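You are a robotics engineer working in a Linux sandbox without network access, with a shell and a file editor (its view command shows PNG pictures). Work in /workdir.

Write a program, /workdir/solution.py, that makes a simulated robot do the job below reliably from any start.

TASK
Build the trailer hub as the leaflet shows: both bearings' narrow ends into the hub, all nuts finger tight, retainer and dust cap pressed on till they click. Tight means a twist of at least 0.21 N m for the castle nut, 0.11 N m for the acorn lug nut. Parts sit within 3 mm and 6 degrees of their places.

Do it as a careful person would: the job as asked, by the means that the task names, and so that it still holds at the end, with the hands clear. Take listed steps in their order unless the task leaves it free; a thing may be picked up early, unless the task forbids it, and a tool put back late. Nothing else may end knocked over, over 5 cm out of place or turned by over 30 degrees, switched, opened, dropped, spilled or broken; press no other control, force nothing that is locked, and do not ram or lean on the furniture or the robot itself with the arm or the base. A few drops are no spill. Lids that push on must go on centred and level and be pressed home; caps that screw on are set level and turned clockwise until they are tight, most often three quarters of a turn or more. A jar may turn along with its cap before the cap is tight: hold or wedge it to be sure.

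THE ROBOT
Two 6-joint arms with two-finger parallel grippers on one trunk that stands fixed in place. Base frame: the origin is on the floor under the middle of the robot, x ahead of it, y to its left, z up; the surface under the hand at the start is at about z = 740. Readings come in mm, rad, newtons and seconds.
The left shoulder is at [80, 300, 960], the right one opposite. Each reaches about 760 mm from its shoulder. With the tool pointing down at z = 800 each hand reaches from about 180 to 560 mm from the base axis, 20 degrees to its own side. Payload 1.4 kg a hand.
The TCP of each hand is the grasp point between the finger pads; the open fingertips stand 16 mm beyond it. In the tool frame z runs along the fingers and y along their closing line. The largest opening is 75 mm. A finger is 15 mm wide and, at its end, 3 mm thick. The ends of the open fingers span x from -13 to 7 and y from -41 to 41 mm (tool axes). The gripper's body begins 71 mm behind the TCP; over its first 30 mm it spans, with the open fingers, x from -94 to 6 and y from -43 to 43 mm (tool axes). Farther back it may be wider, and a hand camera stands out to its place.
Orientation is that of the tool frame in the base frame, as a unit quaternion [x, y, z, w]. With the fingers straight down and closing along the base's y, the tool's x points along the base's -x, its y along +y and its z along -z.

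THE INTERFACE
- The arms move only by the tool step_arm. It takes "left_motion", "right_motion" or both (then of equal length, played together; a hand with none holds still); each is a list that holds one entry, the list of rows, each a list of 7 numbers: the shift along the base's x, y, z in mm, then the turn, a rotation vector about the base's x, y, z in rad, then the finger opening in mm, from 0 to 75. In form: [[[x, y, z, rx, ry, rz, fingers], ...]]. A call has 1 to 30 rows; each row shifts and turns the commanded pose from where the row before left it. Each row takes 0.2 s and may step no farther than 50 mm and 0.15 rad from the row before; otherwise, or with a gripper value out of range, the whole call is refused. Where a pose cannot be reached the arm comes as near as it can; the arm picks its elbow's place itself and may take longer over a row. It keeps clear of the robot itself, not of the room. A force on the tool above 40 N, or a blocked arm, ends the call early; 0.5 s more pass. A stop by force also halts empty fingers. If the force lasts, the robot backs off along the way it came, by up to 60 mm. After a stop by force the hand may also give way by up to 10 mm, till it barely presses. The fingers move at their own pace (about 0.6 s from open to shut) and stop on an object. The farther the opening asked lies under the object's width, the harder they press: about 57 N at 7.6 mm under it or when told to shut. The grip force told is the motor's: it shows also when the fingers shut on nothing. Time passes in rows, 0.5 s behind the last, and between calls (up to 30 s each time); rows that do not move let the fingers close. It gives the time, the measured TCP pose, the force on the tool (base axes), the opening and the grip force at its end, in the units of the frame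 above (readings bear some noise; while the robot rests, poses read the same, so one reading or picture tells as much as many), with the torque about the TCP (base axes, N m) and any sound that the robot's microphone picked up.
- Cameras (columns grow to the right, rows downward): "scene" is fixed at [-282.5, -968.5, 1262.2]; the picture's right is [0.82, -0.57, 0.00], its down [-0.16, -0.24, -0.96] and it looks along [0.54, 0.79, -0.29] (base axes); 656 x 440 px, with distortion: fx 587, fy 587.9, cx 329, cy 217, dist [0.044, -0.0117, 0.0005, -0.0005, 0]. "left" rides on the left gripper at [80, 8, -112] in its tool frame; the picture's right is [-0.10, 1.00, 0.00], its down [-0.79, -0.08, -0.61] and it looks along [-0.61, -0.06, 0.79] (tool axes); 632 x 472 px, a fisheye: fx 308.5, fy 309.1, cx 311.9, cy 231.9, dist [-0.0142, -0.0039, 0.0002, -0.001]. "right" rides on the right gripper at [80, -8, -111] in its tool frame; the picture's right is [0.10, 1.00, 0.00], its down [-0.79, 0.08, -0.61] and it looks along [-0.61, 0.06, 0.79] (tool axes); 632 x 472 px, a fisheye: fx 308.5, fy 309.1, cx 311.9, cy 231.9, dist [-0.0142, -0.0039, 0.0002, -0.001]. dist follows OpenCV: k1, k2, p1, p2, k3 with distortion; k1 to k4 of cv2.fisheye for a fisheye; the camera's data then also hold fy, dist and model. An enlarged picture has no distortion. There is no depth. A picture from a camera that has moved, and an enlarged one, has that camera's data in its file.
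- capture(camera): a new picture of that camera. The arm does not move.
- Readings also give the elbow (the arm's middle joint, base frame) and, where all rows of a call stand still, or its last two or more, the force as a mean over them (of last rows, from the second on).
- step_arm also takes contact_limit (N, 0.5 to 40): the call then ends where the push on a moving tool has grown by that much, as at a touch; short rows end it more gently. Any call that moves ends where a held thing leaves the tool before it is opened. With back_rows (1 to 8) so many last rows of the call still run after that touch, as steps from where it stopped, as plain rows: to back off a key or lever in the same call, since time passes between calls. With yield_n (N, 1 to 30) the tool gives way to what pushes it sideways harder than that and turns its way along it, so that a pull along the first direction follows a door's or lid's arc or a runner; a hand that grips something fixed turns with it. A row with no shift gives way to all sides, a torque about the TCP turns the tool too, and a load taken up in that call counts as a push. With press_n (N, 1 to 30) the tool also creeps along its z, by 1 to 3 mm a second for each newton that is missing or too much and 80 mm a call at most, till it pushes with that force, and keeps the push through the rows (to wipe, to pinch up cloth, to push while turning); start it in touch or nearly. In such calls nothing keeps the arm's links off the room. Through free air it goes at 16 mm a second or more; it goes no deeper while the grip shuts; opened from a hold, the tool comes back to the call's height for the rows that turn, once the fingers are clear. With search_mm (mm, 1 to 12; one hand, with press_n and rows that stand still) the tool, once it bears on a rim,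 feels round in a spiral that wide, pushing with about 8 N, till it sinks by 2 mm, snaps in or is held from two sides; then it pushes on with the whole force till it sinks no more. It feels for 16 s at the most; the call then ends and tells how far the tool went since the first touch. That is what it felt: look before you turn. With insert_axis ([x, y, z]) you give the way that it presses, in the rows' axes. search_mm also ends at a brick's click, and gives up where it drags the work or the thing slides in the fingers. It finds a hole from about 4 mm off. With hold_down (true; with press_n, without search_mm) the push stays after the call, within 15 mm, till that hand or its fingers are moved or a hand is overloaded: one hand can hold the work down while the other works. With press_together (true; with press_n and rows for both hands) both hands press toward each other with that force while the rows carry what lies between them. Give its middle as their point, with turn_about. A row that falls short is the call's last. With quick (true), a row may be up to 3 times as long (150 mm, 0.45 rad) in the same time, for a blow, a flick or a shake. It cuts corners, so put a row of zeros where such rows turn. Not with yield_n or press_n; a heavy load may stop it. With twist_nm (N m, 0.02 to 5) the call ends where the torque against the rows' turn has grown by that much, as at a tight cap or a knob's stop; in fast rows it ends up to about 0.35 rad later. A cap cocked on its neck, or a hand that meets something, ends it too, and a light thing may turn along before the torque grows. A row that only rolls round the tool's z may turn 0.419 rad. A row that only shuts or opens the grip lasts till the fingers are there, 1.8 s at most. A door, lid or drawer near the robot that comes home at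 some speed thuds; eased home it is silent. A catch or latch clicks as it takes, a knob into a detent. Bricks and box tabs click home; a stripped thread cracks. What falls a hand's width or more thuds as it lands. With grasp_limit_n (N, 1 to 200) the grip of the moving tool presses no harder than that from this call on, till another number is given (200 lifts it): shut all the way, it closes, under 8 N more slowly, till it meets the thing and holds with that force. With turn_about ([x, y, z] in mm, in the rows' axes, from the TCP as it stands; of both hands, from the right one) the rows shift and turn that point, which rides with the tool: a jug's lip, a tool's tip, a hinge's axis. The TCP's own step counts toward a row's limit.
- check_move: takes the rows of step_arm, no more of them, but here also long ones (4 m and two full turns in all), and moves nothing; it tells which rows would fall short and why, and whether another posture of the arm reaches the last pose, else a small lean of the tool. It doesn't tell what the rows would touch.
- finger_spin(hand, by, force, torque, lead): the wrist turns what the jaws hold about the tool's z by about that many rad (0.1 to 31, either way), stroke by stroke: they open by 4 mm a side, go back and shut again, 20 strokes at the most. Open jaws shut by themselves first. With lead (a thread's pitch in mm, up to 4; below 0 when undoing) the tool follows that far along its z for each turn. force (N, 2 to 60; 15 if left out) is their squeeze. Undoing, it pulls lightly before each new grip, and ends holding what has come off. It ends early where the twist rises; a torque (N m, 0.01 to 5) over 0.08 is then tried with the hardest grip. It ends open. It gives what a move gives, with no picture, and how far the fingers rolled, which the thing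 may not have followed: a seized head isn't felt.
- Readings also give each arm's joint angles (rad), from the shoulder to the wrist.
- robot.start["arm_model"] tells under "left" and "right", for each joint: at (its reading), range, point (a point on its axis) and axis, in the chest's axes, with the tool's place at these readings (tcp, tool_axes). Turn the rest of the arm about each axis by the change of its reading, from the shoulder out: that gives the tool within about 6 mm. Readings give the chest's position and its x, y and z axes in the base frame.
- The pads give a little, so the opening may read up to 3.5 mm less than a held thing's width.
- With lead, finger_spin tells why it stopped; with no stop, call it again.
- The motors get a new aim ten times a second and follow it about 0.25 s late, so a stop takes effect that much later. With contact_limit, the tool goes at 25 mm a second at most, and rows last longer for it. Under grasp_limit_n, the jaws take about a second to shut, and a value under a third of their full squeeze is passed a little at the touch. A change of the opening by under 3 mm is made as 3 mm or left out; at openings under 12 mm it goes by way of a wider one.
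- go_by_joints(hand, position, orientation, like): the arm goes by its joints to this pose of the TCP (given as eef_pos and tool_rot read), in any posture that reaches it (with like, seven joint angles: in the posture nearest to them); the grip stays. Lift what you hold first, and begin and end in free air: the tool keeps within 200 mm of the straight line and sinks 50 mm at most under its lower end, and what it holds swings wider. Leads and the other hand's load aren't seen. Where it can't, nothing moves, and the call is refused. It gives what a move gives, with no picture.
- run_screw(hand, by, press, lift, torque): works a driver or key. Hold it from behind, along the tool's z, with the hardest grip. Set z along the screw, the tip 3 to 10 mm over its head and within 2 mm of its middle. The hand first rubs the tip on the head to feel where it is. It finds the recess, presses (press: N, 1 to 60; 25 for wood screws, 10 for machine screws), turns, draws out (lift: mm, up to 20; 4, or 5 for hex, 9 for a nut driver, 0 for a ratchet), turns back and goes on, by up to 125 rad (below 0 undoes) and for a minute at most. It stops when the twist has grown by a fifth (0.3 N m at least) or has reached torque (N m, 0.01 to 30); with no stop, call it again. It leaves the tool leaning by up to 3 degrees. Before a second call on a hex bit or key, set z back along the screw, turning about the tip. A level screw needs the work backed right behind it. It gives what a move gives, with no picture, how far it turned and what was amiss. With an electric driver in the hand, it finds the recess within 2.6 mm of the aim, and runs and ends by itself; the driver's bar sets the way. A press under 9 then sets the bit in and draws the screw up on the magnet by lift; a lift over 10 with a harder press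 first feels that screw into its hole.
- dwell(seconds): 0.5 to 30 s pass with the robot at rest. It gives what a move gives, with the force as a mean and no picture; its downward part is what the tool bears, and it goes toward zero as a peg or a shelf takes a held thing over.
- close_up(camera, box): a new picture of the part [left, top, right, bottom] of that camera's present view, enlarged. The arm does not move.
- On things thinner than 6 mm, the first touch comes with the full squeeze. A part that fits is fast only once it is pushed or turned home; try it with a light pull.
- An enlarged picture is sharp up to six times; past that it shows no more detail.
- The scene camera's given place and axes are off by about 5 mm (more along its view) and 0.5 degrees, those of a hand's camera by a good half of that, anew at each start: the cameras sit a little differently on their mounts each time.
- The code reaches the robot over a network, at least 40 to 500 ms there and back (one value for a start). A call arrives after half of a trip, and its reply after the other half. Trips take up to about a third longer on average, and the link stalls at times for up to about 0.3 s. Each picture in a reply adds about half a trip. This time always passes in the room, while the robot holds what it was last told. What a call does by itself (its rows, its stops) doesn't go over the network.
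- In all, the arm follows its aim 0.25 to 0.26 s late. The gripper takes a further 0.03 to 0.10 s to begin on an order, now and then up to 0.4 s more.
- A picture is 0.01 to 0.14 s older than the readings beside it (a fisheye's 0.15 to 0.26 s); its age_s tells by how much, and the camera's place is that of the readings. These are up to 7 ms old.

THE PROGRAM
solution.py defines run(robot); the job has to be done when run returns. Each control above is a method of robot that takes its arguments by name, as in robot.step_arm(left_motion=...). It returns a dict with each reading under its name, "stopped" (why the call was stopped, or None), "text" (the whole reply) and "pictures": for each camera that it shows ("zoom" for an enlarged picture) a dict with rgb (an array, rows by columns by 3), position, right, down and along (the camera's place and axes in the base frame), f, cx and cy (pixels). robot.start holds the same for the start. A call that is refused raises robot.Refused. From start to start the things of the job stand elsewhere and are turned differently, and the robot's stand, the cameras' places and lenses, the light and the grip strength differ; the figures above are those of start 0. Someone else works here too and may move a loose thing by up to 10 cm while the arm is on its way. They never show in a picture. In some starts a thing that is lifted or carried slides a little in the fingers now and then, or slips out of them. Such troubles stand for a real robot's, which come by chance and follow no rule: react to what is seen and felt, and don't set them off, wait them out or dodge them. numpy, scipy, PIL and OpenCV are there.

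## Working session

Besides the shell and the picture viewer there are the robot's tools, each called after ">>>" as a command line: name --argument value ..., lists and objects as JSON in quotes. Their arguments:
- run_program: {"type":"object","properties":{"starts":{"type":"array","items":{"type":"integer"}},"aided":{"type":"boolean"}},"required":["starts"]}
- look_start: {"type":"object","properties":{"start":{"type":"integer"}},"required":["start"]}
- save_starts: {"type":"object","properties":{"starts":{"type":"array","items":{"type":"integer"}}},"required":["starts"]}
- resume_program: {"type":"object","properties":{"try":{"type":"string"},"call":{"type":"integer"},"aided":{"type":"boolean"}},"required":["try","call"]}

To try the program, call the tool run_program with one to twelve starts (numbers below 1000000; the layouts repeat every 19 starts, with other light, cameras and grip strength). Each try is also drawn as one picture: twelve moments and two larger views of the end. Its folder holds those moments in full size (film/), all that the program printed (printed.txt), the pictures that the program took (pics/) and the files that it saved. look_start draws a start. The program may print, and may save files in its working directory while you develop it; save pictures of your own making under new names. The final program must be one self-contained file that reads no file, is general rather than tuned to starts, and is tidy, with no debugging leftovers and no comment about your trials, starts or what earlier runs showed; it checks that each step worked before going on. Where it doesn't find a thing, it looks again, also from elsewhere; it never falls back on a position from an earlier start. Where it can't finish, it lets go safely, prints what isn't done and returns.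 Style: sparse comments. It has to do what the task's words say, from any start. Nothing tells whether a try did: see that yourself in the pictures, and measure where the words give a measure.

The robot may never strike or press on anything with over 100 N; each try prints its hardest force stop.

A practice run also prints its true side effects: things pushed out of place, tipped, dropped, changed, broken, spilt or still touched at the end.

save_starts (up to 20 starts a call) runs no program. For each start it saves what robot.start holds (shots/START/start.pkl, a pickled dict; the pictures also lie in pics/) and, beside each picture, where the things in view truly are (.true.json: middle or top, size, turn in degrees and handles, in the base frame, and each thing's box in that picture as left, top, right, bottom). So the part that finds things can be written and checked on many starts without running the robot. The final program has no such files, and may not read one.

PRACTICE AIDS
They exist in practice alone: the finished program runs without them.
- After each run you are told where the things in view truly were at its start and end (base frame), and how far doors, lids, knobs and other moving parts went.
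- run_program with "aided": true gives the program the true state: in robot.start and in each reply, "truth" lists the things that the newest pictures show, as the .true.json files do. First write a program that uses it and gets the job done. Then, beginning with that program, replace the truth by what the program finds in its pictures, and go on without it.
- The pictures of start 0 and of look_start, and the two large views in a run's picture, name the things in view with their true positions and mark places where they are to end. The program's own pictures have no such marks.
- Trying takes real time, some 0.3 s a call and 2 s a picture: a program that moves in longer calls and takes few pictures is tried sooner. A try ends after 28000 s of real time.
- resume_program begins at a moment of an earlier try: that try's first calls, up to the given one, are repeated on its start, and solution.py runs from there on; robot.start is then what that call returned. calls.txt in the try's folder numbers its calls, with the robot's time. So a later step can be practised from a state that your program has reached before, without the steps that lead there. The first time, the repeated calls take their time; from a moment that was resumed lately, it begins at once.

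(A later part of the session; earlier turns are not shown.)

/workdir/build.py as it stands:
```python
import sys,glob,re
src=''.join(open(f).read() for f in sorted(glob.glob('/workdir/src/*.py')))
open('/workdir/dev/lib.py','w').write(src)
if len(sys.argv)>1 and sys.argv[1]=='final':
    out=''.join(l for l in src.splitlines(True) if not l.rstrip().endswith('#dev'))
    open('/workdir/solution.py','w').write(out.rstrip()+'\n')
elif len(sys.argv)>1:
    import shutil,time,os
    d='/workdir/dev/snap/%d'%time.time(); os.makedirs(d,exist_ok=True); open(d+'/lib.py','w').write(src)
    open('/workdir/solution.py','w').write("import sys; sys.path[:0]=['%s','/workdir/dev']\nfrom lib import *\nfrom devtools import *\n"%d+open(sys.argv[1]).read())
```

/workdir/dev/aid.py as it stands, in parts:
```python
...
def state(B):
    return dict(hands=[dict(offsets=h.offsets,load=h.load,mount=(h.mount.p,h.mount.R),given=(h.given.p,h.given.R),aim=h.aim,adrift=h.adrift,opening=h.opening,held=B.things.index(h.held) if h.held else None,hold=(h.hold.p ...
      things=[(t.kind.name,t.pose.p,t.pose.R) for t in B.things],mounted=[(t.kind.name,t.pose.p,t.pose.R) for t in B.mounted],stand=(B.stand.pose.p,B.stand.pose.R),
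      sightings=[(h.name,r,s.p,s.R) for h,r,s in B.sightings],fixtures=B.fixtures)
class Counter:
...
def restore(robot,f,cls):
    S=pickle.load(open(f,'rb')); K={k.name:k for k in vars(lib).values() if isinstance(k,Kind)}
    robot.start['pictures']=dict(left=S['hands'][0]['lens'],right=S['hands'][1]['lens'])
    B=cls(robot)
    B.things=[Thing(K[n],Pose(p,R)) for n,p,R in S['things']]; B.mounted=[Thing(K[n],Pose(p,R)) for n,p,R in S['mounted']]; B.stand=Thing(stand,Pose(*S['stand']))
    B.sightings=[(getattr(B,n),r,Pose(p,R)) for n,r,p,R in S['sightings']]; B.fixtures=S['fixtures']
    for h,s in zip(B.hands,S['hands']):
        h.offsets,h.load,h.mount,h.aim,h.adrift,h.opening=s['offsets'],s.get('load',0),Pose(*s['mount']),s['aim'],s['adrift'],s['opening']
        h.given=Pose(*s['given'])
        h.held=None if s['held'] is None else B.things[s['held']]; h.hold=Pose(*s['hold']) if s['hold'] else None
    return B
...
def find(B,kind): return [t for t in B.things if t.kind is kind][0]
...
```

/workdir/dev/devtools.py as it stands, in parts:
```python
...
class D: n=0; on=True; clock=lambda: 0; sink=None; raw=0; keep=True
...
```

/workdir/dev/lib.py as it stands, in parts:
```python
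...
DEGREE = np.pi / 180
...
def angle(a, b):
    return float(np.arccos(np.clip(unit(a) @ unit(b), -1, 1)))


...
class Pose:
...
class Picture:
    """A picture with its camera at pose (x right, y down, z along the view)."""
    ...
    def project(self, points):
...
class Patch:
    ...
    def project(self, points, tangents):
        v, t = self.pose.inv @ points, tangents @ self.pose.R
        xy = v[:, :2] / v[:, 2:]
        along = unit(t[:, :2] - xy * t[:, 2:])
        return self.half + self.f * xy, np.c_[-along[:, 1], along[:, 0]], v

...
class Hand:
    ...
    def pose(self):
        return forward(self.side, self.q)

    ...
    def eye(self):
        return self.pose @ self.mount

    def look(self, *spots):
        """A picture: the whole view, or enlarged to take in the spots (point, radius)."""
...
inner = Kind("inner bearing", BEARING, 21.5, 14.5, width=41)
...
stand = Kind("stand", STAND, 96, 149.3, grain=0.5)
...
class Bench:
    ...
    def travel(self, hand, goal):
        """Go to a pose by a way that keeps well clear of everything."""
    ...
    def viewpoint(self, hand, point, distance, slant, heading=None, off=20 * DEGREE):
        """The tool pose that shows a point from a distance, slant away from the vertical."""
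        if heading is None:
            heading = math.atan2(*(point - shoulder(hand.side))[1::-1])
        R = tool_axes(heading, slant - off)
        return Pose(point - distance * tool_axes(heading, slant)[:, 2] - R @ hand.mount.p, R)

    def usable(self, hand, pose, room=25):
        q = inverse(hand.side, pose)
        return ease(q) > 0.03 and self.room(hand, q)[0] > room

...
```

```bash
cd /workdir && cat > dev/x8.py <<'E'
from aid import *
import devtools
def collect(B,h,targets,n,out):
    for t in targets:
        seen=[]
        for k in range(n):
            poses=[B.viewpoint(h,t.centre,B.random.uniform(140,190)+(60 if t.kind in (stand,hub) else 0),B.random.uniform(22,55)*DEGREE,B.random.uniform(-2.4,2.4),off=B.random.uniform(25,38)*DEGREE) for _ in range(300)]
            poses=[p for p in poses if B.usable(h,p,14)][:40]
            if not poses: continue
            g=max(poses,key=lambda p:min([angle((p@h.mount.p)-t.centre,s) for s in seen] or [0]))
            seen.append(g@h.mount.p-t.centre); B.travel(h,g)
            view=Picture(h.lens,h.eye); pics=[]
            for o in [t]+[o for o in [B.stand]+targets if o is not t]:
                uv=view.project(o.centre)
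                if np.linalg.norm(o.centre-h.eye.p)<330 and 60<uv[0]<570 and 40<uv[1]<330 and not (o in B.mounted and o.kind is not hub and o is not t):
                    p=h.look((o.centre,o.kind.span+12)); pics.append((o.kind.name,dict(vars(p),pose=None)))
            out.append(dict(eye=(h.eye.p,h.eye.R),tool=(h.pose.p,h.pose.R),w=h.width,pics=pics))
def run(robot):
    devtools.D.keep=False
    robot=Counter(robot); B=restore(robot,STATE,Handling); h=B.left; out=[]; h.opening=75
    if len(B.mounted)==2:
        near=lambda x,y:min(B.things,key=lambda t:np.hypot(t.pose.p[0]-x,t.pose.p[1]-y))
        T=[B.mounted[1],find(B,castle),near(307,225),find(B,cap)]
        collect(B,h,T,6,out)
    else:
        B.mounted[-1].pose=B.stand.pose@Pose(132*Z); collect(B,h,[B.mounted[2],B.mounted[-1]],6,out)
    pickle.dump((state(B)|dict(hands=None),out),open('views.pkl','wb'))
STATE='/workdir/runs/023_start2/inner.state'
E
python3 build.py dev/x8.py
```

```text
(no output)
```

>>> resume_program --try "023_start2" --call 98

```text
start 2: the program crashed; ended at 181 s after 9 calls; force stops 1, the hardest at 47 N; side effects: wj hub board is still touched; picture: runs/031_start2/film.png
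truly, at the start (base frame, mm): hub grease seal middle [244.0, 370.0, 745.0], turned -85.0 degrees; tapered hub bearing middle [337.0, -32.0, 757.0], turned -138.0 degrees; alloy wheel hub middle [392.0, 498.0, 777.0], turned 173.0 degrees; tapered hub bearing middle [266.0, -113.0, 757.0], turned -94.0 degrees; spindle washer middle [350.0, -130.0, 759.0], turned -94.0 degrees; castle nut middle [294.0, 305.0, 748.0], turned 57.0 degrees; nut retainer middle [568.0, -88.0, 747.0], turned 147.0 degrees; hub dust cap middle [252.0, 497.0, 758.0], turned 118.0 degrees; acorn lug nut middle [307.0, 225.0, 750.0], turned 170.0 degrees; acorn lug nut middle [437.0, -206.0, 750.0], turned 149.0 degrees; acorn lug nut middle [486.0, -3.0, 750.0], turned -9.0 degrees; acorn lug nut middle [235.0, 125.0, 750.0], turned -42.0 degrees; acorn lug nut middle [533.0, 172.0, 750.0], turned 120.0 degrees; hub parts board middle [347.0, -44.0, 749.0], turned -94.0 degrees; leaflet middle [707.0, 279.0, 873.0], turned -93.0 degrees
truly, at the end (base frame, mm): hub grease seal middle [400.0, 250.0, 801.0], turned -13.0 degrees; tapered hub bearing middle [296.0, 82.0, 757.0], turned -123.0 degrees; alloy wheel hub middle [392.0, 498.0, 777.0], turned 173.0 degrees; tapered hub bearing middle [234.0, -84.0, 757.0], turned -87.0 degrees; spindle washer middle [320.0, -90.0, 759.0], turned -87.0 degrees; castle nut middle [294.0, 305.0, 748.0], turned 57.0 degrees; nut retainer middle [568.0, -88.0, 747.0], turned 147.0 degrees; hub dust cap middle [252.0, 497.0, 758.0], turned 118.0 degrees; acorn lug nut middle [307.0, 225.0, 750.0], turned 170.0 degrees; acorn lug nut middle [437.0, -206.0, 750.0], turned 149.0 degrees; acorn lug nut middle [486.0, -3.0, 750.0], turned -9.0 degrees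; acorn lug nut middle [233.0, 136.0, 750.0], turned -56.0 degrees; acorn lug nut middle [533.0, 172.0, 750.0], turned 120.0 degrees; hub parts board middle [305.0, -5.0, 749.0], turned -87.0 degrees; leaflet middle [707.0, 279.0, 873.0], turned -93.0 degrees
Traceback (most recent call last):
  File "solution.py", line 27, in run
    collect(B,h,T,6,out)
    ~~~~~~~^^^^^^^^^^^^^
  File "solution.py", line 14, in collect
    seen.append(g@h.mount.p-t.centre); B.travel(h,g)
                                       ~~~~~~~~^^^^^
  File "/workdir/dev/snap/1798448779/lib.py", line 793, in travel
    return hand.follow(best[::-stride][::-1], rest=2)
           ~~~~~~~~~~~^^^^^^^^^^^^^^^^^^^^^^^^^^^^^^^
  File "/workdir/dev/snap/1798448779/lib.py", line 555, in follow
    self.send(aims + aims[-1:] * rest, **options)
    ~~~~~~~~~^^^^^^^^^^^^^^^^^^^^^^^^^^^^^^^^^^^^
  File "/workdir/dev/snap/1798448779/lib.py", line 536, in send
    raise Trouble(self.reply["stopped"])
lib.Trouble: stopped in row 17 (left hand): the force on the tool passed its limit at 47 N (the readings are from after the stop); the commanded pose is now the measured one
```

```bash
cd /workdir && sed -i 's#023_start2/inner.state#030_start2/washeron.state#' dev/x8.py && python3 build.py dev/x8.py
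```

```text
(no output)
```

>>> resume_program --try "030_start2" --call 193

```text
start 2: the program ran to its end; ended at 374 s after 46 calls; force stops 0; side effects: none; picture: runs/032_start2/film.png
truly, at the start (base frame, mm): hub grease seal middle [244.0, 370.0, 745.0], turned -85.0 degrees; tapered hub bearing middle [337.0, -32.0, 757.0], turned -138.0 degrees; alloy wheel hub middle [392.0, 498.0, 777.0], turned 173.0 degrees; tapered hub bearing middle [266.0, -113.0, 757.0], turned -94.0 degrees; spindle washer middle [350.0, -130.0, 759.0], turned -94.0 degrees; castle nut middle [294.0, 305.0, 748.0], turned 57.0 degrees; nut retainer middle [568.0, -88.0, 747.0], turned 147.0 degrees; hub dust cap middle [252.0, 497.0, 758.0], turned 118.0 degrees; acorn lug nut middle [307.0, 225.0, 750.0], turned 170.0 degrees; acorn lug nut middle [437.0, -206.0, 750.0], turned 149.0 degrees; acorn lug nut middle [486.0, -3.0, 750.0], turned -9.0 degrees; acorn lug nut middle [235.0, 125.0, 750.0], turned -42.0 degrees; acorn lug nut middle [533.0, 172.0, 750.0], turned 120.0 degrees; hub parts board middle [347.0, -44.0, 749.0], turned -94.0 degrees; leaflet middle [707.0, 279.0, 873.0], turned -93.0 degrees
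truly, at the end (base frame, mm): alloy wheel hub middle [399.0, 250.0, 834.0], turned 114.0 degrees; tapered hub bearing middle [400.0, 250.0, 864.0], turned -26.0 degrees; spindle washer middle [398.0, 250.0, 884.0], turned -54.0 degrees; castle nut middle [294.0, 305.0, 748.0], turned 57.0 degrees; nut retainer middle [568.0, -88.0, 747.0], turned 147.0 degrees; hub dust cap middle [252.0, 497.0, 758.0], turned 118.0 degrees; acorn lug nut middle [307.0, 225.0, 750.0], turned 170.0 degrees; acorn lug nut middle [437.0, -206.0, 750.0], turned 149.0 degrees; acorn lug nut middle [486.0, -3.0, 750.0], turned -9.0 degrees; acorn lug nut middle [235.0, 125.0, 750.0], turned -42.0 degrees; acorn lug nut middle [533.0, 172.0, 750.0], turned 120.0 degrees; hub parts board middle [347.0, -44.0, 749.0], turned -94.0 degrees; leaflet middle [707.0, 279.0, 873.0], turned -93.0 degrees
```

```bash
cd /workdir && sed -i "s/s\['aim'\],s\['adrift'\],s\['opening'\]/s['aim'],s['adrift'] or s['held'] is None,s['opening']/" dev/aid.py && sed -i 's#030_start2/washeron.state#011_start2/calibrated.state#; s/if len(B.mounted)==2:/if not B.mounted:/; s/T=\[B.mounted\[1\],find(B,castle),near(307,225),find(B,cap)\]/T=[B.stand,find(B,castle),near(307,225),find(B,cap),find(B,seal)]/' dev/x8.py && python3 build.py dev/x8.py
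```

```text
(no output)
```

>>> resume_program --try "011_start2" --call 35

```text
start 2: the program ran to its end; ended at 293 s after 130 calls; force stops 0; side effects: none; picture: runs/033_start2/film.png
truly, at the start (base frame, mm): hub grease seal middle [244.0, 370.0, 745.0], turned -85.0 degrees; tapered hub bearing middle [337.0, -32.0, 757.0], turned -138.0 degrees; alloy wheel hub middle [392.0, 498.0, 777.0], turned 173.0 degrees; tapered hub bearing middle [266.0, -113.0, 757.0], turned -94.0 degrees; spindle washer middle [350.0, -130.0, 759.0], turned -94.0 degrees; castle nut middle [294.0, 305.0, 748.0], turned 57.0 degrees; nut retainer middle [568.0, -88.0, 747.0], turned 147.0 degrees; hub dust cap middle [252.0, 497.0, 758.0], turned 118.0 degrees; acorn lug nut middle [307.0, 225.0, 750.0], turned 170.0 degrees; acorn lug nut middle [437.0, -206.0, 750.0], turned 149.0 degrees; acorn lug nut middle [486.0, -3.0, 750.0], turned -9.0 degrees; acorn lug nut middle [235.0, 125.0, 750.0], turned -42.0 degrees; acorn lug nut middle [533.0, 172.0, 750.0], turned 120.0 degrees; hub parts board middle [347.0, -44.0, 749.0], turned -94.0 degrees; leaflet middle [707.0, 279.0, 873.0], turned -93.0 degrees
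truly, at the end (base frame, mm): hub grease seal middle [244.0, 370.0, 745.0], turned -85.0 degrees; tapered hub bearing middle [337.0, -32.0, 757.0], turned -138.0 degrees; alloy wheel hub middle [392.0, 498.0, 777.0], turned 173.0 degrees; tapered hub bearing middle [266.0, -113.0, 757.0], turned -94.0 degrees; spindle washer middle [350.0, -130.0, 759.0], turned -94.0 degrees; castle nut middle [294.0, 305.0, 748.0], turned 57.0 degrees; nut retainer middle [568.0, -88.0, 747.0], turned 147.0 degrees; hub dust cap middle [252.0, 497.0, 758.0], turned 118.0 degrees; acorn lug nut middle [307.0, 225.0, 750.0], turned 170.0 degrees; acorn lug nut middle [437.0, -206.0, 750.0], turned 149.0 degrees; acorn lug nut middle [486.0, -3.0, 750.0], turned -9.0 degrees; acorn lug nut middle [235.0, 125.0, 750.0], turned -42.0 degrees; acorn lug nut middle [533.0, 172.0, 750.0], turned 120.0 degrees; hub parts board middle [347.0, -44.0, 749.0], turned -94.0 degrees
```

```bash
cd /workdir && ls && wc -l src/*.py dev/*.py
```

```text
build.py
dev
m.sh
pics
raw.sh
runs
shots
solution.py
src
start0
    67 src/1_geometry.py
   167 src/2_shapes.py
   156 src/3_pictures.py
   248 src/4_arm.py
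   101 src/5_room.py
   119 src/6_job.py
   115 src/7_skills.py
    93 dev/aid.py
    56 dev/arm0.py
    32 dev/base0.py
    20 dev/cam.py
    40 dev/devtools.py
    58 dev/exp.py
    38 dev/kin.py
   973 dev/lib.py
    14 dev/mont.py
    11 dev/mv.py
    23 dev/shapes.py
   315 dev/vis.py
    94 dev/vtool.py
    24 dev/x1.py
    24 dev/x2.py
    15 dev/x3.py
    25 dev/x4.py
    13 dev/x5.py
    22 dev/x6.py
    21 dev/x7.py
    28 dev/x8.py
  2912 total
```

```bash
cd /workdir && cat src/1_geometry.py src/2_shapes.py src/3_pictures.py
```

```text
"""Builds the trailer hub on its spindle with two arms and their hand cameras."""
import itertools
import math

import cv2
import numpy as np
from scipy.optimize import least_squares
from scipy.spatial import ConvexHull
from scipy.spatial.transform import Rotation

cv2.setNumThreads(1)
X, Y, Z = np.eye(3)
DEGREE = np.pi / 180
TABLE = 740.0
from devtools import log, trace  #dev


def unit(v):
    return v / (np.linalg.norm(v, axis=-1, keepdims=True) + 1e-12)


def turn(vector):
    return Rotation.from_rotvec(vector).as_matrix()


def rotvec(matrix):
    return Rotation.from_matrix(matrix).as_rotvec()


def angle(a, b):
    return float(np.arccos(np.clip(unit(a) @ unit(b), -1, 1)))


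def swing(a, b):
    """The least turn that takes direction a to direction b."""
    axis = np.cross(a, b)
    if np.linalg.norm(axis) < 1e-9:
        axis = np.cross(a, X if abs(unit(a)[0]) < 0.9 else Y)
    return turn(unit(axis) * angle(a, b))


class Pose:
    def __init__(self, p=(0, 0, 0), R=None):
        self.p = np.array(p, float)
        self.R = np.eye(3) if R is None else np.array(R, float)

    def __matmul__(self, other):
        if isinstance(other, Pose):
            return Pose(self.p + self.R @ other.p, self.R @ other.R)
        return np.asarray(other, float) @ self.R.T + self.p

    @property
    def inv(self):
        return Pose(-self.R.T @ self.p, self.R.T)

    @property
    def axis(self):
        return self.R[:, 2]

    def shifted(self, d):
        return Pose(self.p + d, self.R)

    def turned(self, R, about=None):
        about = self.p if about is None else about
        return Pose(about + R @ (self.p - about), R @ self.R)


# ---------------------------------------------------------------- shapes

class Lathe:
    """A surface of revolution; the profile (r, z) runs with the solid on its left."""

    def __init__(self, profile, at=(0, 0), faint=(), step=2.0, solid=True):
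        self.at, self.solid = np.array([*at, 0.0]), solid
        profile = np.array(profile, float)
        self.a, self.b = profile[:-1], profile[1:]
        along = unit(self.b - self.a)
        self.normal = np.c_[along[:, 1], -along[:, 0]]
        closed = np.allclose(profile[0], profile[-1])
        rings = []
        for i, (r, z) in enumerate(profile[:-1] if closed else profile):
            if r > 0:
                before = self.normal[i - 1 if i or closed else 0]
                after = self.normal[min(i, len(along) - 1)]
                count = int(np.clip(2 * np.pi * r / step, 12, 90))
                for t in np.arange(count) * 2 * np.pi / count:
                    rings.append([r, z, np.cos(t), np.sin(t), *before, *after, i not in faint])
        self.rings = np.array(rings)
        walls = [(i, (k + 0.5) / n) for i, length in enumerate(np.linalg.norm(self.b - self.a, axis=1))
                 for n in [int(round(length / step))] for k in range(n) if abs(self.normal[i, 0]) > 0.2]
        self.wall = np.array([[*(self.a[i] + s * (self.b[i] - self.a[i])), *self.normal[i]]
                              for i, s in walls]).reshape(-1, 4)

    def edges(self, eye):
        eye = eye - self.at
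        r, z, c, s, r1, z1, r2, z2, sharp = self.rings.T
        out, up = eye[0] * c + eye[1] * s - r, eye[2] - z
        front1, front2 = r1 * out + z1 * up > 0, r2 * out + z2 * up > 0
        keep = (front1 != front2) | ((sharp > 0) & front1)
        points, tangents = [np.c_[r * c, r * s, z][keep]], [np.c_[-s, c, 0 * s][keep]]
        r, z, nr, nz = self.wall.T
        cos = (r - nz / nr * (eye[2] - z)) / (np.hypot(*eye[:2]) + 1e-9)
        keep = (abs(cos) < 0.97) & (nr > 0)
        for sign in (1, -1):
            t = np.arctan2(eye[1], eye[0]) + sign * np.arccos(cos[keep])
            c, s = np.cos(t), np.sin(t)
            points.append(np.c_[(r[keep] + 0.01) * c, (r[keep] + 0.01) * s, z[keep]])
            tangents.append(np.c_[-nz[keep] * c, -nz[keep] * s, nr[keep]])
        return np.vstack(points) + self.at, np.vstack(tangents)

    def hides(self, points, eye):
        if not self.solid:
            return np.zeros(len(points), bool)
        p, d = (points - self.at)[:, None], unit(eye - points)[:, None]
        nr, nz = self.normal.T
        level = abs(nr) < 1e-6
        gap = (self.normal * self.a).sum(1) - nz * p[..., 2]
        rate = nz * d[..., 2]
        qa = nr ** 2 * (d[..., :2] ** 2).sum(-1) - rate ** 2
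        qb = nr ** 2 * (p[..., :2] * d[..., :2]).sum(-1) + gap * rate
        qc = nr ** 2 * (p[..., :2] ** 2).sum(-1) - gap ** 2
        root = qb ** 2 - qa * qc
        hidden = np.zeros(len(points), bool)
        span = self.b - self.a
        with np.errstate(all="ignore"):
            for sign in (1, -1):
                t = np.where(level, gap / rate, (sign * np.sqrt(root) - qb) / qa)
                r = np.hypot(p[..., 0] + t * d[..., 0], p[..., 1] + t * d[..., 1]) - self.a[:, 0]
                z = p[..., 2] + t * d[..., 2] - self.a[:, 1]
                s = (r * span[:, 0] + z * span[:, 1]) / (span ** 2).sum(1)
                hidden |= ((t > 0.4) & (s >= 0) & (s <= 1) & (abs(r * nr + z * nz) < 0.05)).any(1)
        return hidden


class Block:
    """A convex solid given by its corners."""

    def __init__(self, corners, step=2.0, solid=True, drawn=True):
        corners = np.array(corners, float)
        hull = ConvexHull(corners)
        self.corners, self.solid = corners, solid
        self.planes = np.unique(hull.equations.round(5), axis=0)
        samples = []
        for i, face in enumerate(hull.simplices if drawn else []):
            for k, j in enumerate(hull.neighbors[i]):
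                n1, n2 = hull.equations[i, :3], hull.equations[j, :3]
                if j > i and n1 @ n2 < 0.999:
                    a, b = corners[np.delete(face, k)]
                    n = int(np.linalg.norm(b - a) / step)
                    samples += [[*(a + (m + 0.5) / n * (b - a)), *unit(b - a), *n1, *n2] for m in range(n)]
        self.samples = np.array(samples).reshape(-1, 4, 3)

    def edges(self, eye):
        p, tangent, n1, n2 = self.samples.transpose(1, 0, 2)
        keep = (((eye - p) * n1).sum(1) > 0) | (((eye - p) * n2).sum(1) > 0)
        return p[keep], tangent[keep]

    def hides(self, points, eye, margin=-0.05):
        if not self.solid:
            return np.zeros(len(points), bool)
        height = points @ self.planes[:, :3].T + self.planes[:, 3] - margin
        rate = (eye - points) @ self.planes[:, :3].T + 1e-9
        t = -height / rate
        return np.where(rate < 0, t, 0).max(1).clip(0) < np.where(rate > 0, t, 1).min(1).clip(None, 1)


class Squashed:
    def __init__(self, piece, scale):
        self.piece, self.scale = piece, np.array(scale)

    def edges(self, eye):
        points, tangents = self.piece.edges(eye / self.scale)
        return points * self.scale, unit(tangents * self.scale)

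    def hides(self, points, eye):
        return self.piece.hides(points / self.scale, eye / self.scale)


def prism(outline, z0, z1, at=(0, 0), **kw):
    return Block([(x + at[0], y + at[1], z) for x, y in outline for z in (z0, z1)], **kw)


def polygon(radius, n, phase=0.0):
    return [(radius * np.cos(t), radius * np.sin(t)) for t in phase + np.arange(n) * 2 * np.pi / n]


def rectangle(a, b):
    return [(a, b), (-a, b), (-a, -b), (a, -b)]


def outline_of(shape, pose, eye, others=()):
    """The edge points and tangents of a shape that can be seen from eye, in the shape's frame."""
    local = pose.inv @ eye
    points, tangents = map(np.vstack, zip(*(piece.edges(local) for piece in shape)))
    for pieces, where in [(shape, pose), *others]:
        into, seen_from = where.inv @ pose, where.inv @ eye
        for piece in pieces:
            keep = ~piece.hides(into @ points, seen_from)
            points, tangents = points[keep], tangents[keep]
    return points, tangents


SEAL = [Lathe([(20.3, 0), (25, 0), (25, 9.6), (22, 9.6), (20.3, 9.6), (19.3, 8.6), (19.3, 1), (20.3, 0)], faint=(5, 6))]
BEARING = [Lathe([(13.95, 0), (21.5, 0), (21.5, 2), (19.5, 2), (17.6, 13), (18.05, 13), (18.05, 14.5), (13.95, 14.5),
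                  (12.9, 13.5), (12.9, 1), (13.95, 0)], faint=(3, 4, 5))]
WASHER = [Lathe([(10, 0), (18.5, 0), (18.5, 3), (10, 3), (10, 0)])]
RETAINER = [Lathe([(17.5, 0), (20, 0), (20, 14), (19.65, 14.4), (10, 14.4), (10, 13), (17.5, 13), (17.5, 0)], faint=(2, 5, 6))]
CAP = [Lathe([(23, 0), (24.5, 0), (24.5, 4), (27.5, 4), (27.5, 5.2), (24.5, 5.2), (24.5, 29.7), (23.3, 33.7),
              (11.85, 36), (0, 36)], faint=(2, 3, 6))]
CASTLE = [prism(polygon(16.5, 6), 0, 12.5, step=1.2), prism(polygon(11.7, 6), 12.4, 12.5, step=1.2, solid=False),
          *(Block([turn((k + 0.5) * np.pi / 3 * Z) @ [x, y, z] for x in (11.5, 13.9) for y in (-3.9, 3.9)
                   for z in (12.5, 16.3)], step=3.8) for k in range(6))]
LUG = [Lathe([(6.6, 6), (6.6, 0.9), (7.5, 0), (9.9, 0), (10.4, 0.5), (10.4, 6), (6.6, 6)], faint=(0, 4), step=1.5),
       prism(polygon(10.9, 6), 6.6, 27.2, step=1.2),
       Lathe([(9.3, 27.2), (8.8, 29.4), (7.5, 31.4), (5.4, 33), (2.9, 34), (0, 34.3)], faint=(1, 2, 3, 4), step=1.5)]
STUDS = np.array([(x, y, 70.5) for x, y in polygon(57.15, 5)])
HUB = [Lathe([(14.6, 0), (29, 0), (29, 44.3), (71.9, 44.3), (71.9, 52.4), (28.9, 52.4), (28.9, 60.8), (28.9, 75),
              (24.8, 75), (24.8, 68.5), (22, 68.5), (22, 60.2), (14.6, 60.2), (14.6, 0)], faint=(0, 2, 5), step=2.5),
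       *(Lathe([(6.1, 52.4), (6.1, 69.5), (5.1, 70.5), (0, 70.5)], at=stud[:2], faint=(1, 2)) for stud in STUDS)]
STAND = [prism(rectangle(60, 75), 9.9, 10, step=4), prism(rectangle(60, 75), 0, 9.9, drawn=False),
         prism(rectangle(22, 22), 10, 46, drawn=False), prism(rectangle(38.3, 38.3), 48.5, 48.7, step=4),
         Lathe([(23.2, 52), (23.2, 57.5), (19.1, 57.5), (19.1, 68), (12.45, 68), (12.45, 130.9), (9.35, 130.9),
                (9.35, 148.3), (8.35, 149.3), (0, 149.3)], faint=(0, 7)),
         *(Lathe([(5.1, 14.6), (0, 14.6)], at=xy, step=3) for xy in rectangle(49.3, 64.3))]


def fingers(opening):
    tip = [(x, y, 16) for x in (-4.5, 6.3) for y in (-0.1, 2.87)]
    root = [(x, y, -4) for x in (-24, 6.3) for y in (0.2, 6.35)]
    rest = [(x, y, -70) for x in (-80, 6.3) for y in (1.5, 20)]
    return [Block([(x, side * (opening / 2 + y), z) for x, y, z in corners], step=0.8, drawn=drawn)
            for side in (1, -1) for corners, drawn in ((tip + root, True), (root + rest, False))]


# ---------------------------------------------------------------- pictures

class Picture:
    """A picture with its camera at pose (x right, y down, z along the view)."""

    def __init__(self, data, pose):
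        self.rgb, self.pose = np.ascontiguousarray(data["rgb"]), pose
        self.f = np.array([data["f"], data.get("fy", data["f"])])
        self.centre = np.array([data["cx"], data["cy"]])
        self.dist = data["dist"] if data.get("model") == "fisheye" else None

    def project(self, points):
        v = self.pose.inv @ points
        if self.dist is None:
            return self.centre + self.f * v[..., :2] / np.maximum(v[..., 2:], 1e-3)
        r = np.hypot(v[..., 0], v[..., 1]) + 1e-9
        t = np.arctan2(r, v[..., 2])
        k = self.dist
        t = np.where(t < 1.05, t * (1 + t * t * (k[0] + t * t * (k[1] + t * t * (k[2] + t * t * k[3])))), 9)
        return self.centre + self.f * v[..., :2] * (t / r)[..., None]

    def sample(self, points, grain):
        """The colours at an array of points about grain mm apart, and where they are known."""
        uv = self.project(points).astype(np.float32)
        shrink = grain * self.f[0] / np.linalg.norm(points[len(points) // 2, points.shape[1] // 2] - self.pose.p)
        rgb = cv2.GaussianBlur(self.rgb, (0, 0), 0.45 * shrink) if shrink > 1.3 else self.rgb
        known = ((uv > 1) & (uv < np.array(rgb.shape[1::-1]) - 2)).all(-1)
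        return cv2.remap(rgb, uv, None, cv2.INTER_LINEAR, borderMode=cv2.BORDER_REPLICATE), known


class Patch:
    """The part of a picture round a point, seen squarely, at grain mm a pixel."""

    def __init__(self, picture, point, half, grain):
        eye = picture.pose.p
        self.pose = Pose(eye, swing(picture.pose.axis, point - eye) @ picture.pose.R)
        distance = np.linalg.norm(point - eye)
        self.grain, self.f, self.half = grain, distance / grain, int(half / grain)
        u, v = np.meshgrid(*2 * [np.arange(-self.half, self.half + 1) * grain])
        self.rgb, self.known = picture.sample(self.pose @ np.dstack([u, v, 0 * u + distance]), grain)
        tone = cv2.GaussianBlur(np.log(self.rgb.astype(np.float32) + 20), (0, 0), 0.8)
        gx, gy = (cv2.Sobel(tone, -1, i, 1 - i, scale=1 / 8) for i in (1, 0))
        self.tensor = np.dstack([(a * b).sum(2) for a, b in ((gx, gx), (gx, gy), (gy, gy))])
        self.tensor *= self.known[..., None]

    def project(self, points, tangents):
        v, t = self.pose.inv @ points, tangents @ self.pose.R
        xy = v[:, :2] / v[:, 2:]
        along = unit(t[:, :2] - xy * t[:, 2:])
        return self.half + self.f * xy, np.c_[-along[:, 1], along[:, 0]], v

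    def covers(self, uv):
        i = np.clip(uv.round().astype(int), 0, 2 * self.half)
        return self.known[i[:, 1], i[:, 0]] & (abs(uv - self.half).max(1) < self.half - 1)

    @staticmethod
    def across(tensor, nx, ny):
        xx, xy, yy = np.moveaxis(tensor, -1, 0)
        energy = xx * nx * nx + 2 * xy * nx * ny + yy * ny * ny
        return np.sqrt(np.maximum(energy - 4 * (xx + yy - energy), 0))

    def profiles(self, uv, normal, offsets):
        at = (uv[:, None] + normal[:, None] * offsets[:, None]).astype(np.float32)
        return self.across(cv2.remap(self.tensor, at, None, cv2.INTER_LINEAR), normal[:, :1], normal[:, 1:])

    def responses(self):
        if not hasattr(self, "maps"):
            t = np.arange(12) * np.pi / 12
            self.maps = np.array([cv2.GaussianBlur(edginess(self.across(self.tensor, np.cos(a), np.sin(a)), 0.05),
                                                   (0, 0), 0.8) for a in t], np.float32)
        return self.maps


def edginess(strength, half=0.03):
    return strength ** 2 / (strength ** 2 + half ** 2)


def search(patch, shape, pose, reach, others=(), count=1, samples=150):
    """Slide a shape across the patch by up to reach mm; gives the best (score, pose) pairs."""
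    points, tangents = outline_of(shape, pose, patch.pose.p, others)
    if len(points) < 12:
        return []
    pick = np.linspace(0, len(points) - 1, min(samples, len(points))).astype(int)
    uv, normal, _ = patch.project(pose @ points[pick], tangents[pick] @ pose.R.T)
    n = max(1, int(reach / patch.grain))
    bins = np.round(np.arctan2(normal[:, 1], normal[:, 0]) / np.pi * 12).astype(int) % 12
    maps, total = patch.responses(), np.zeros((2 * n + 1, 2 * n + 1), np.float32)
    for (u, v), b in zip(uv.round().astype(int).tolist(), bins):
        u0, v0 = max(0, n - u), max(0, n - v)
        part = maps[b, max(0, v - n):max(0, v + n + 1), max(0, u - n):max(0, u + n + 1)]
        total[v0:v0 + part.shape[0], u0:u0 + part.shape[1]] += part
    peaks = np.argwhere(total == cv2.dilate(total, np.ones((5, 5))))
    peaks = peaks[np.argsort(-total[tuple(peaks.T)])[:count]]
    scale = (patch.pose.inv @ pose.p)[2] / patch.f
    return [(total[v, u] / len(pick), pose.shifted(patch.pose.R @ [u - n, v - n, 0] * scale)) for v, u in peaks]


def refine(patch, shape, pose, prior, slack, others=(), reaches=(5, 4, 3, 2, 2)):
    """Pull a shape's edges onto those of the patch, held to prior within slack (mm, rad)."""
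    stiff = np.repeat(1 / np.array(slack, float) ** 2, 3)
    points, tangents = outline_of(shape, pose, patch.pose.p, others)
    if len(points) < 12:
        return pose
    for reach in reaches:
        uv, normal, v = patch.project(pose @ points, tangents @ pose.R.T)
        offsets = np.arange(-reach - 1, reach + 1.1, 0.5)
        g = patch.profiles(uv, normal, offsets)
        left, mid, right = g[:, :-2], g[:, 1:-1], g[:, 2:]
        shift = offsets[1:-1] + 0.25 * (left - right) / np.minimum(left - 2 * mid + right, -1e-9)
        worth = edginess(mid) * ((mid > left) & (mid >= right))
        shift = np.where(worth > 0, shift, 99)
        push = patch.f / v[:, 2:] * np.c_[normal, -(normal * v[:, :2]).sum(1) / v[:, 2]] @ patch.pose.R.T
        J = np.c_[push, np.cross(points @ pose.R.T, push)]
        off = np.r_[pose.p - prior.p, rotvec(pose.R @ prior.R.T)]
        step = np.zeros(6)
        for width in (0.7 * reach, 0.5 * reach, 0.4 * reach):
            w = worth * np.exp(-0.5 * ((shift - (J @ step)[:, None]) / width) ** 2)
            w /= (w.sum(1, keepdims=True) + 0.15) * (2 * width) ** 2
            step = np.linalg.solve(J.T * w.sum(1) @ J + np.diag(stiff), J.T @ (w * shift).sum(1) - stiff * off)
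        pose = Pose(pose.p + step[:3], turn(step[3:]) @ pose.R)
    return pose


def match(patch, shape, pose, others=()):
    """The share of a shape's visible edges that lie on edges of the patch, and their number."""
    points, tangents = outline_of(shape, pose, patch.pose.p, others)
    uv, normal, _ = patch.project(pose @ points, tangents @ pose.R.T)
    inside = patch.covers(uv)
    if inside.sum() < 12:
        return 0.0, 0
    g = patch.profiles(uv[inside], normal[inside], np.arange(-2, 2.1, 0.5))
    peak = g[:, 2:-2].max(1)
    return float((edginess(peak) * (peak >= g.max(1) * 0.97)).mean()), int(inside.sum())


def locate(picture, kind, guesses, reach, slack, others=(), tries=3):
    """The pose near one of the guesses at which a kind of thing best fits the picture, and how well."""
    middle = kind.middle * Z
    coarse = Patch(picture, guesses[0] @ middle, kind.span + reach + 4, 2.4 * kind.grain)
    hits = [(score, pose, guess) for guess in guesses
            for score, pose in search(coarse, kind.shape, guess, reach, others, count=2)]
    best, fine = (None, 0.0), None
    for _, pose, guess in sorted(hits, key=lambda hit: -hit[0])[:tries]:
        prior = Pose(pose.p, guess.R)
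        pose = refine(coarse, kind.shape, pose, prior, slack, others, (4, 3, 2, 2))
        if fine is None or np.linalg.norm(pose.p - anchor) > 4:
            fine, anchor = Patch(picture, pose @ middle, kind.span + 8, kind.grain), pose.p
        pose = refine(fine, kind.shape, pose, prior, slack, others, (4, 3, 2))
        score = match(fine, kind.shape, pose, others)[0]
        if score > best[1]:
            best = pose, score
            shown = fine  #dev
    if best[0] is not None: trace(kind.name, shown, [(kind.shape, best[0], others)], best[1])  #dev
    return best
```

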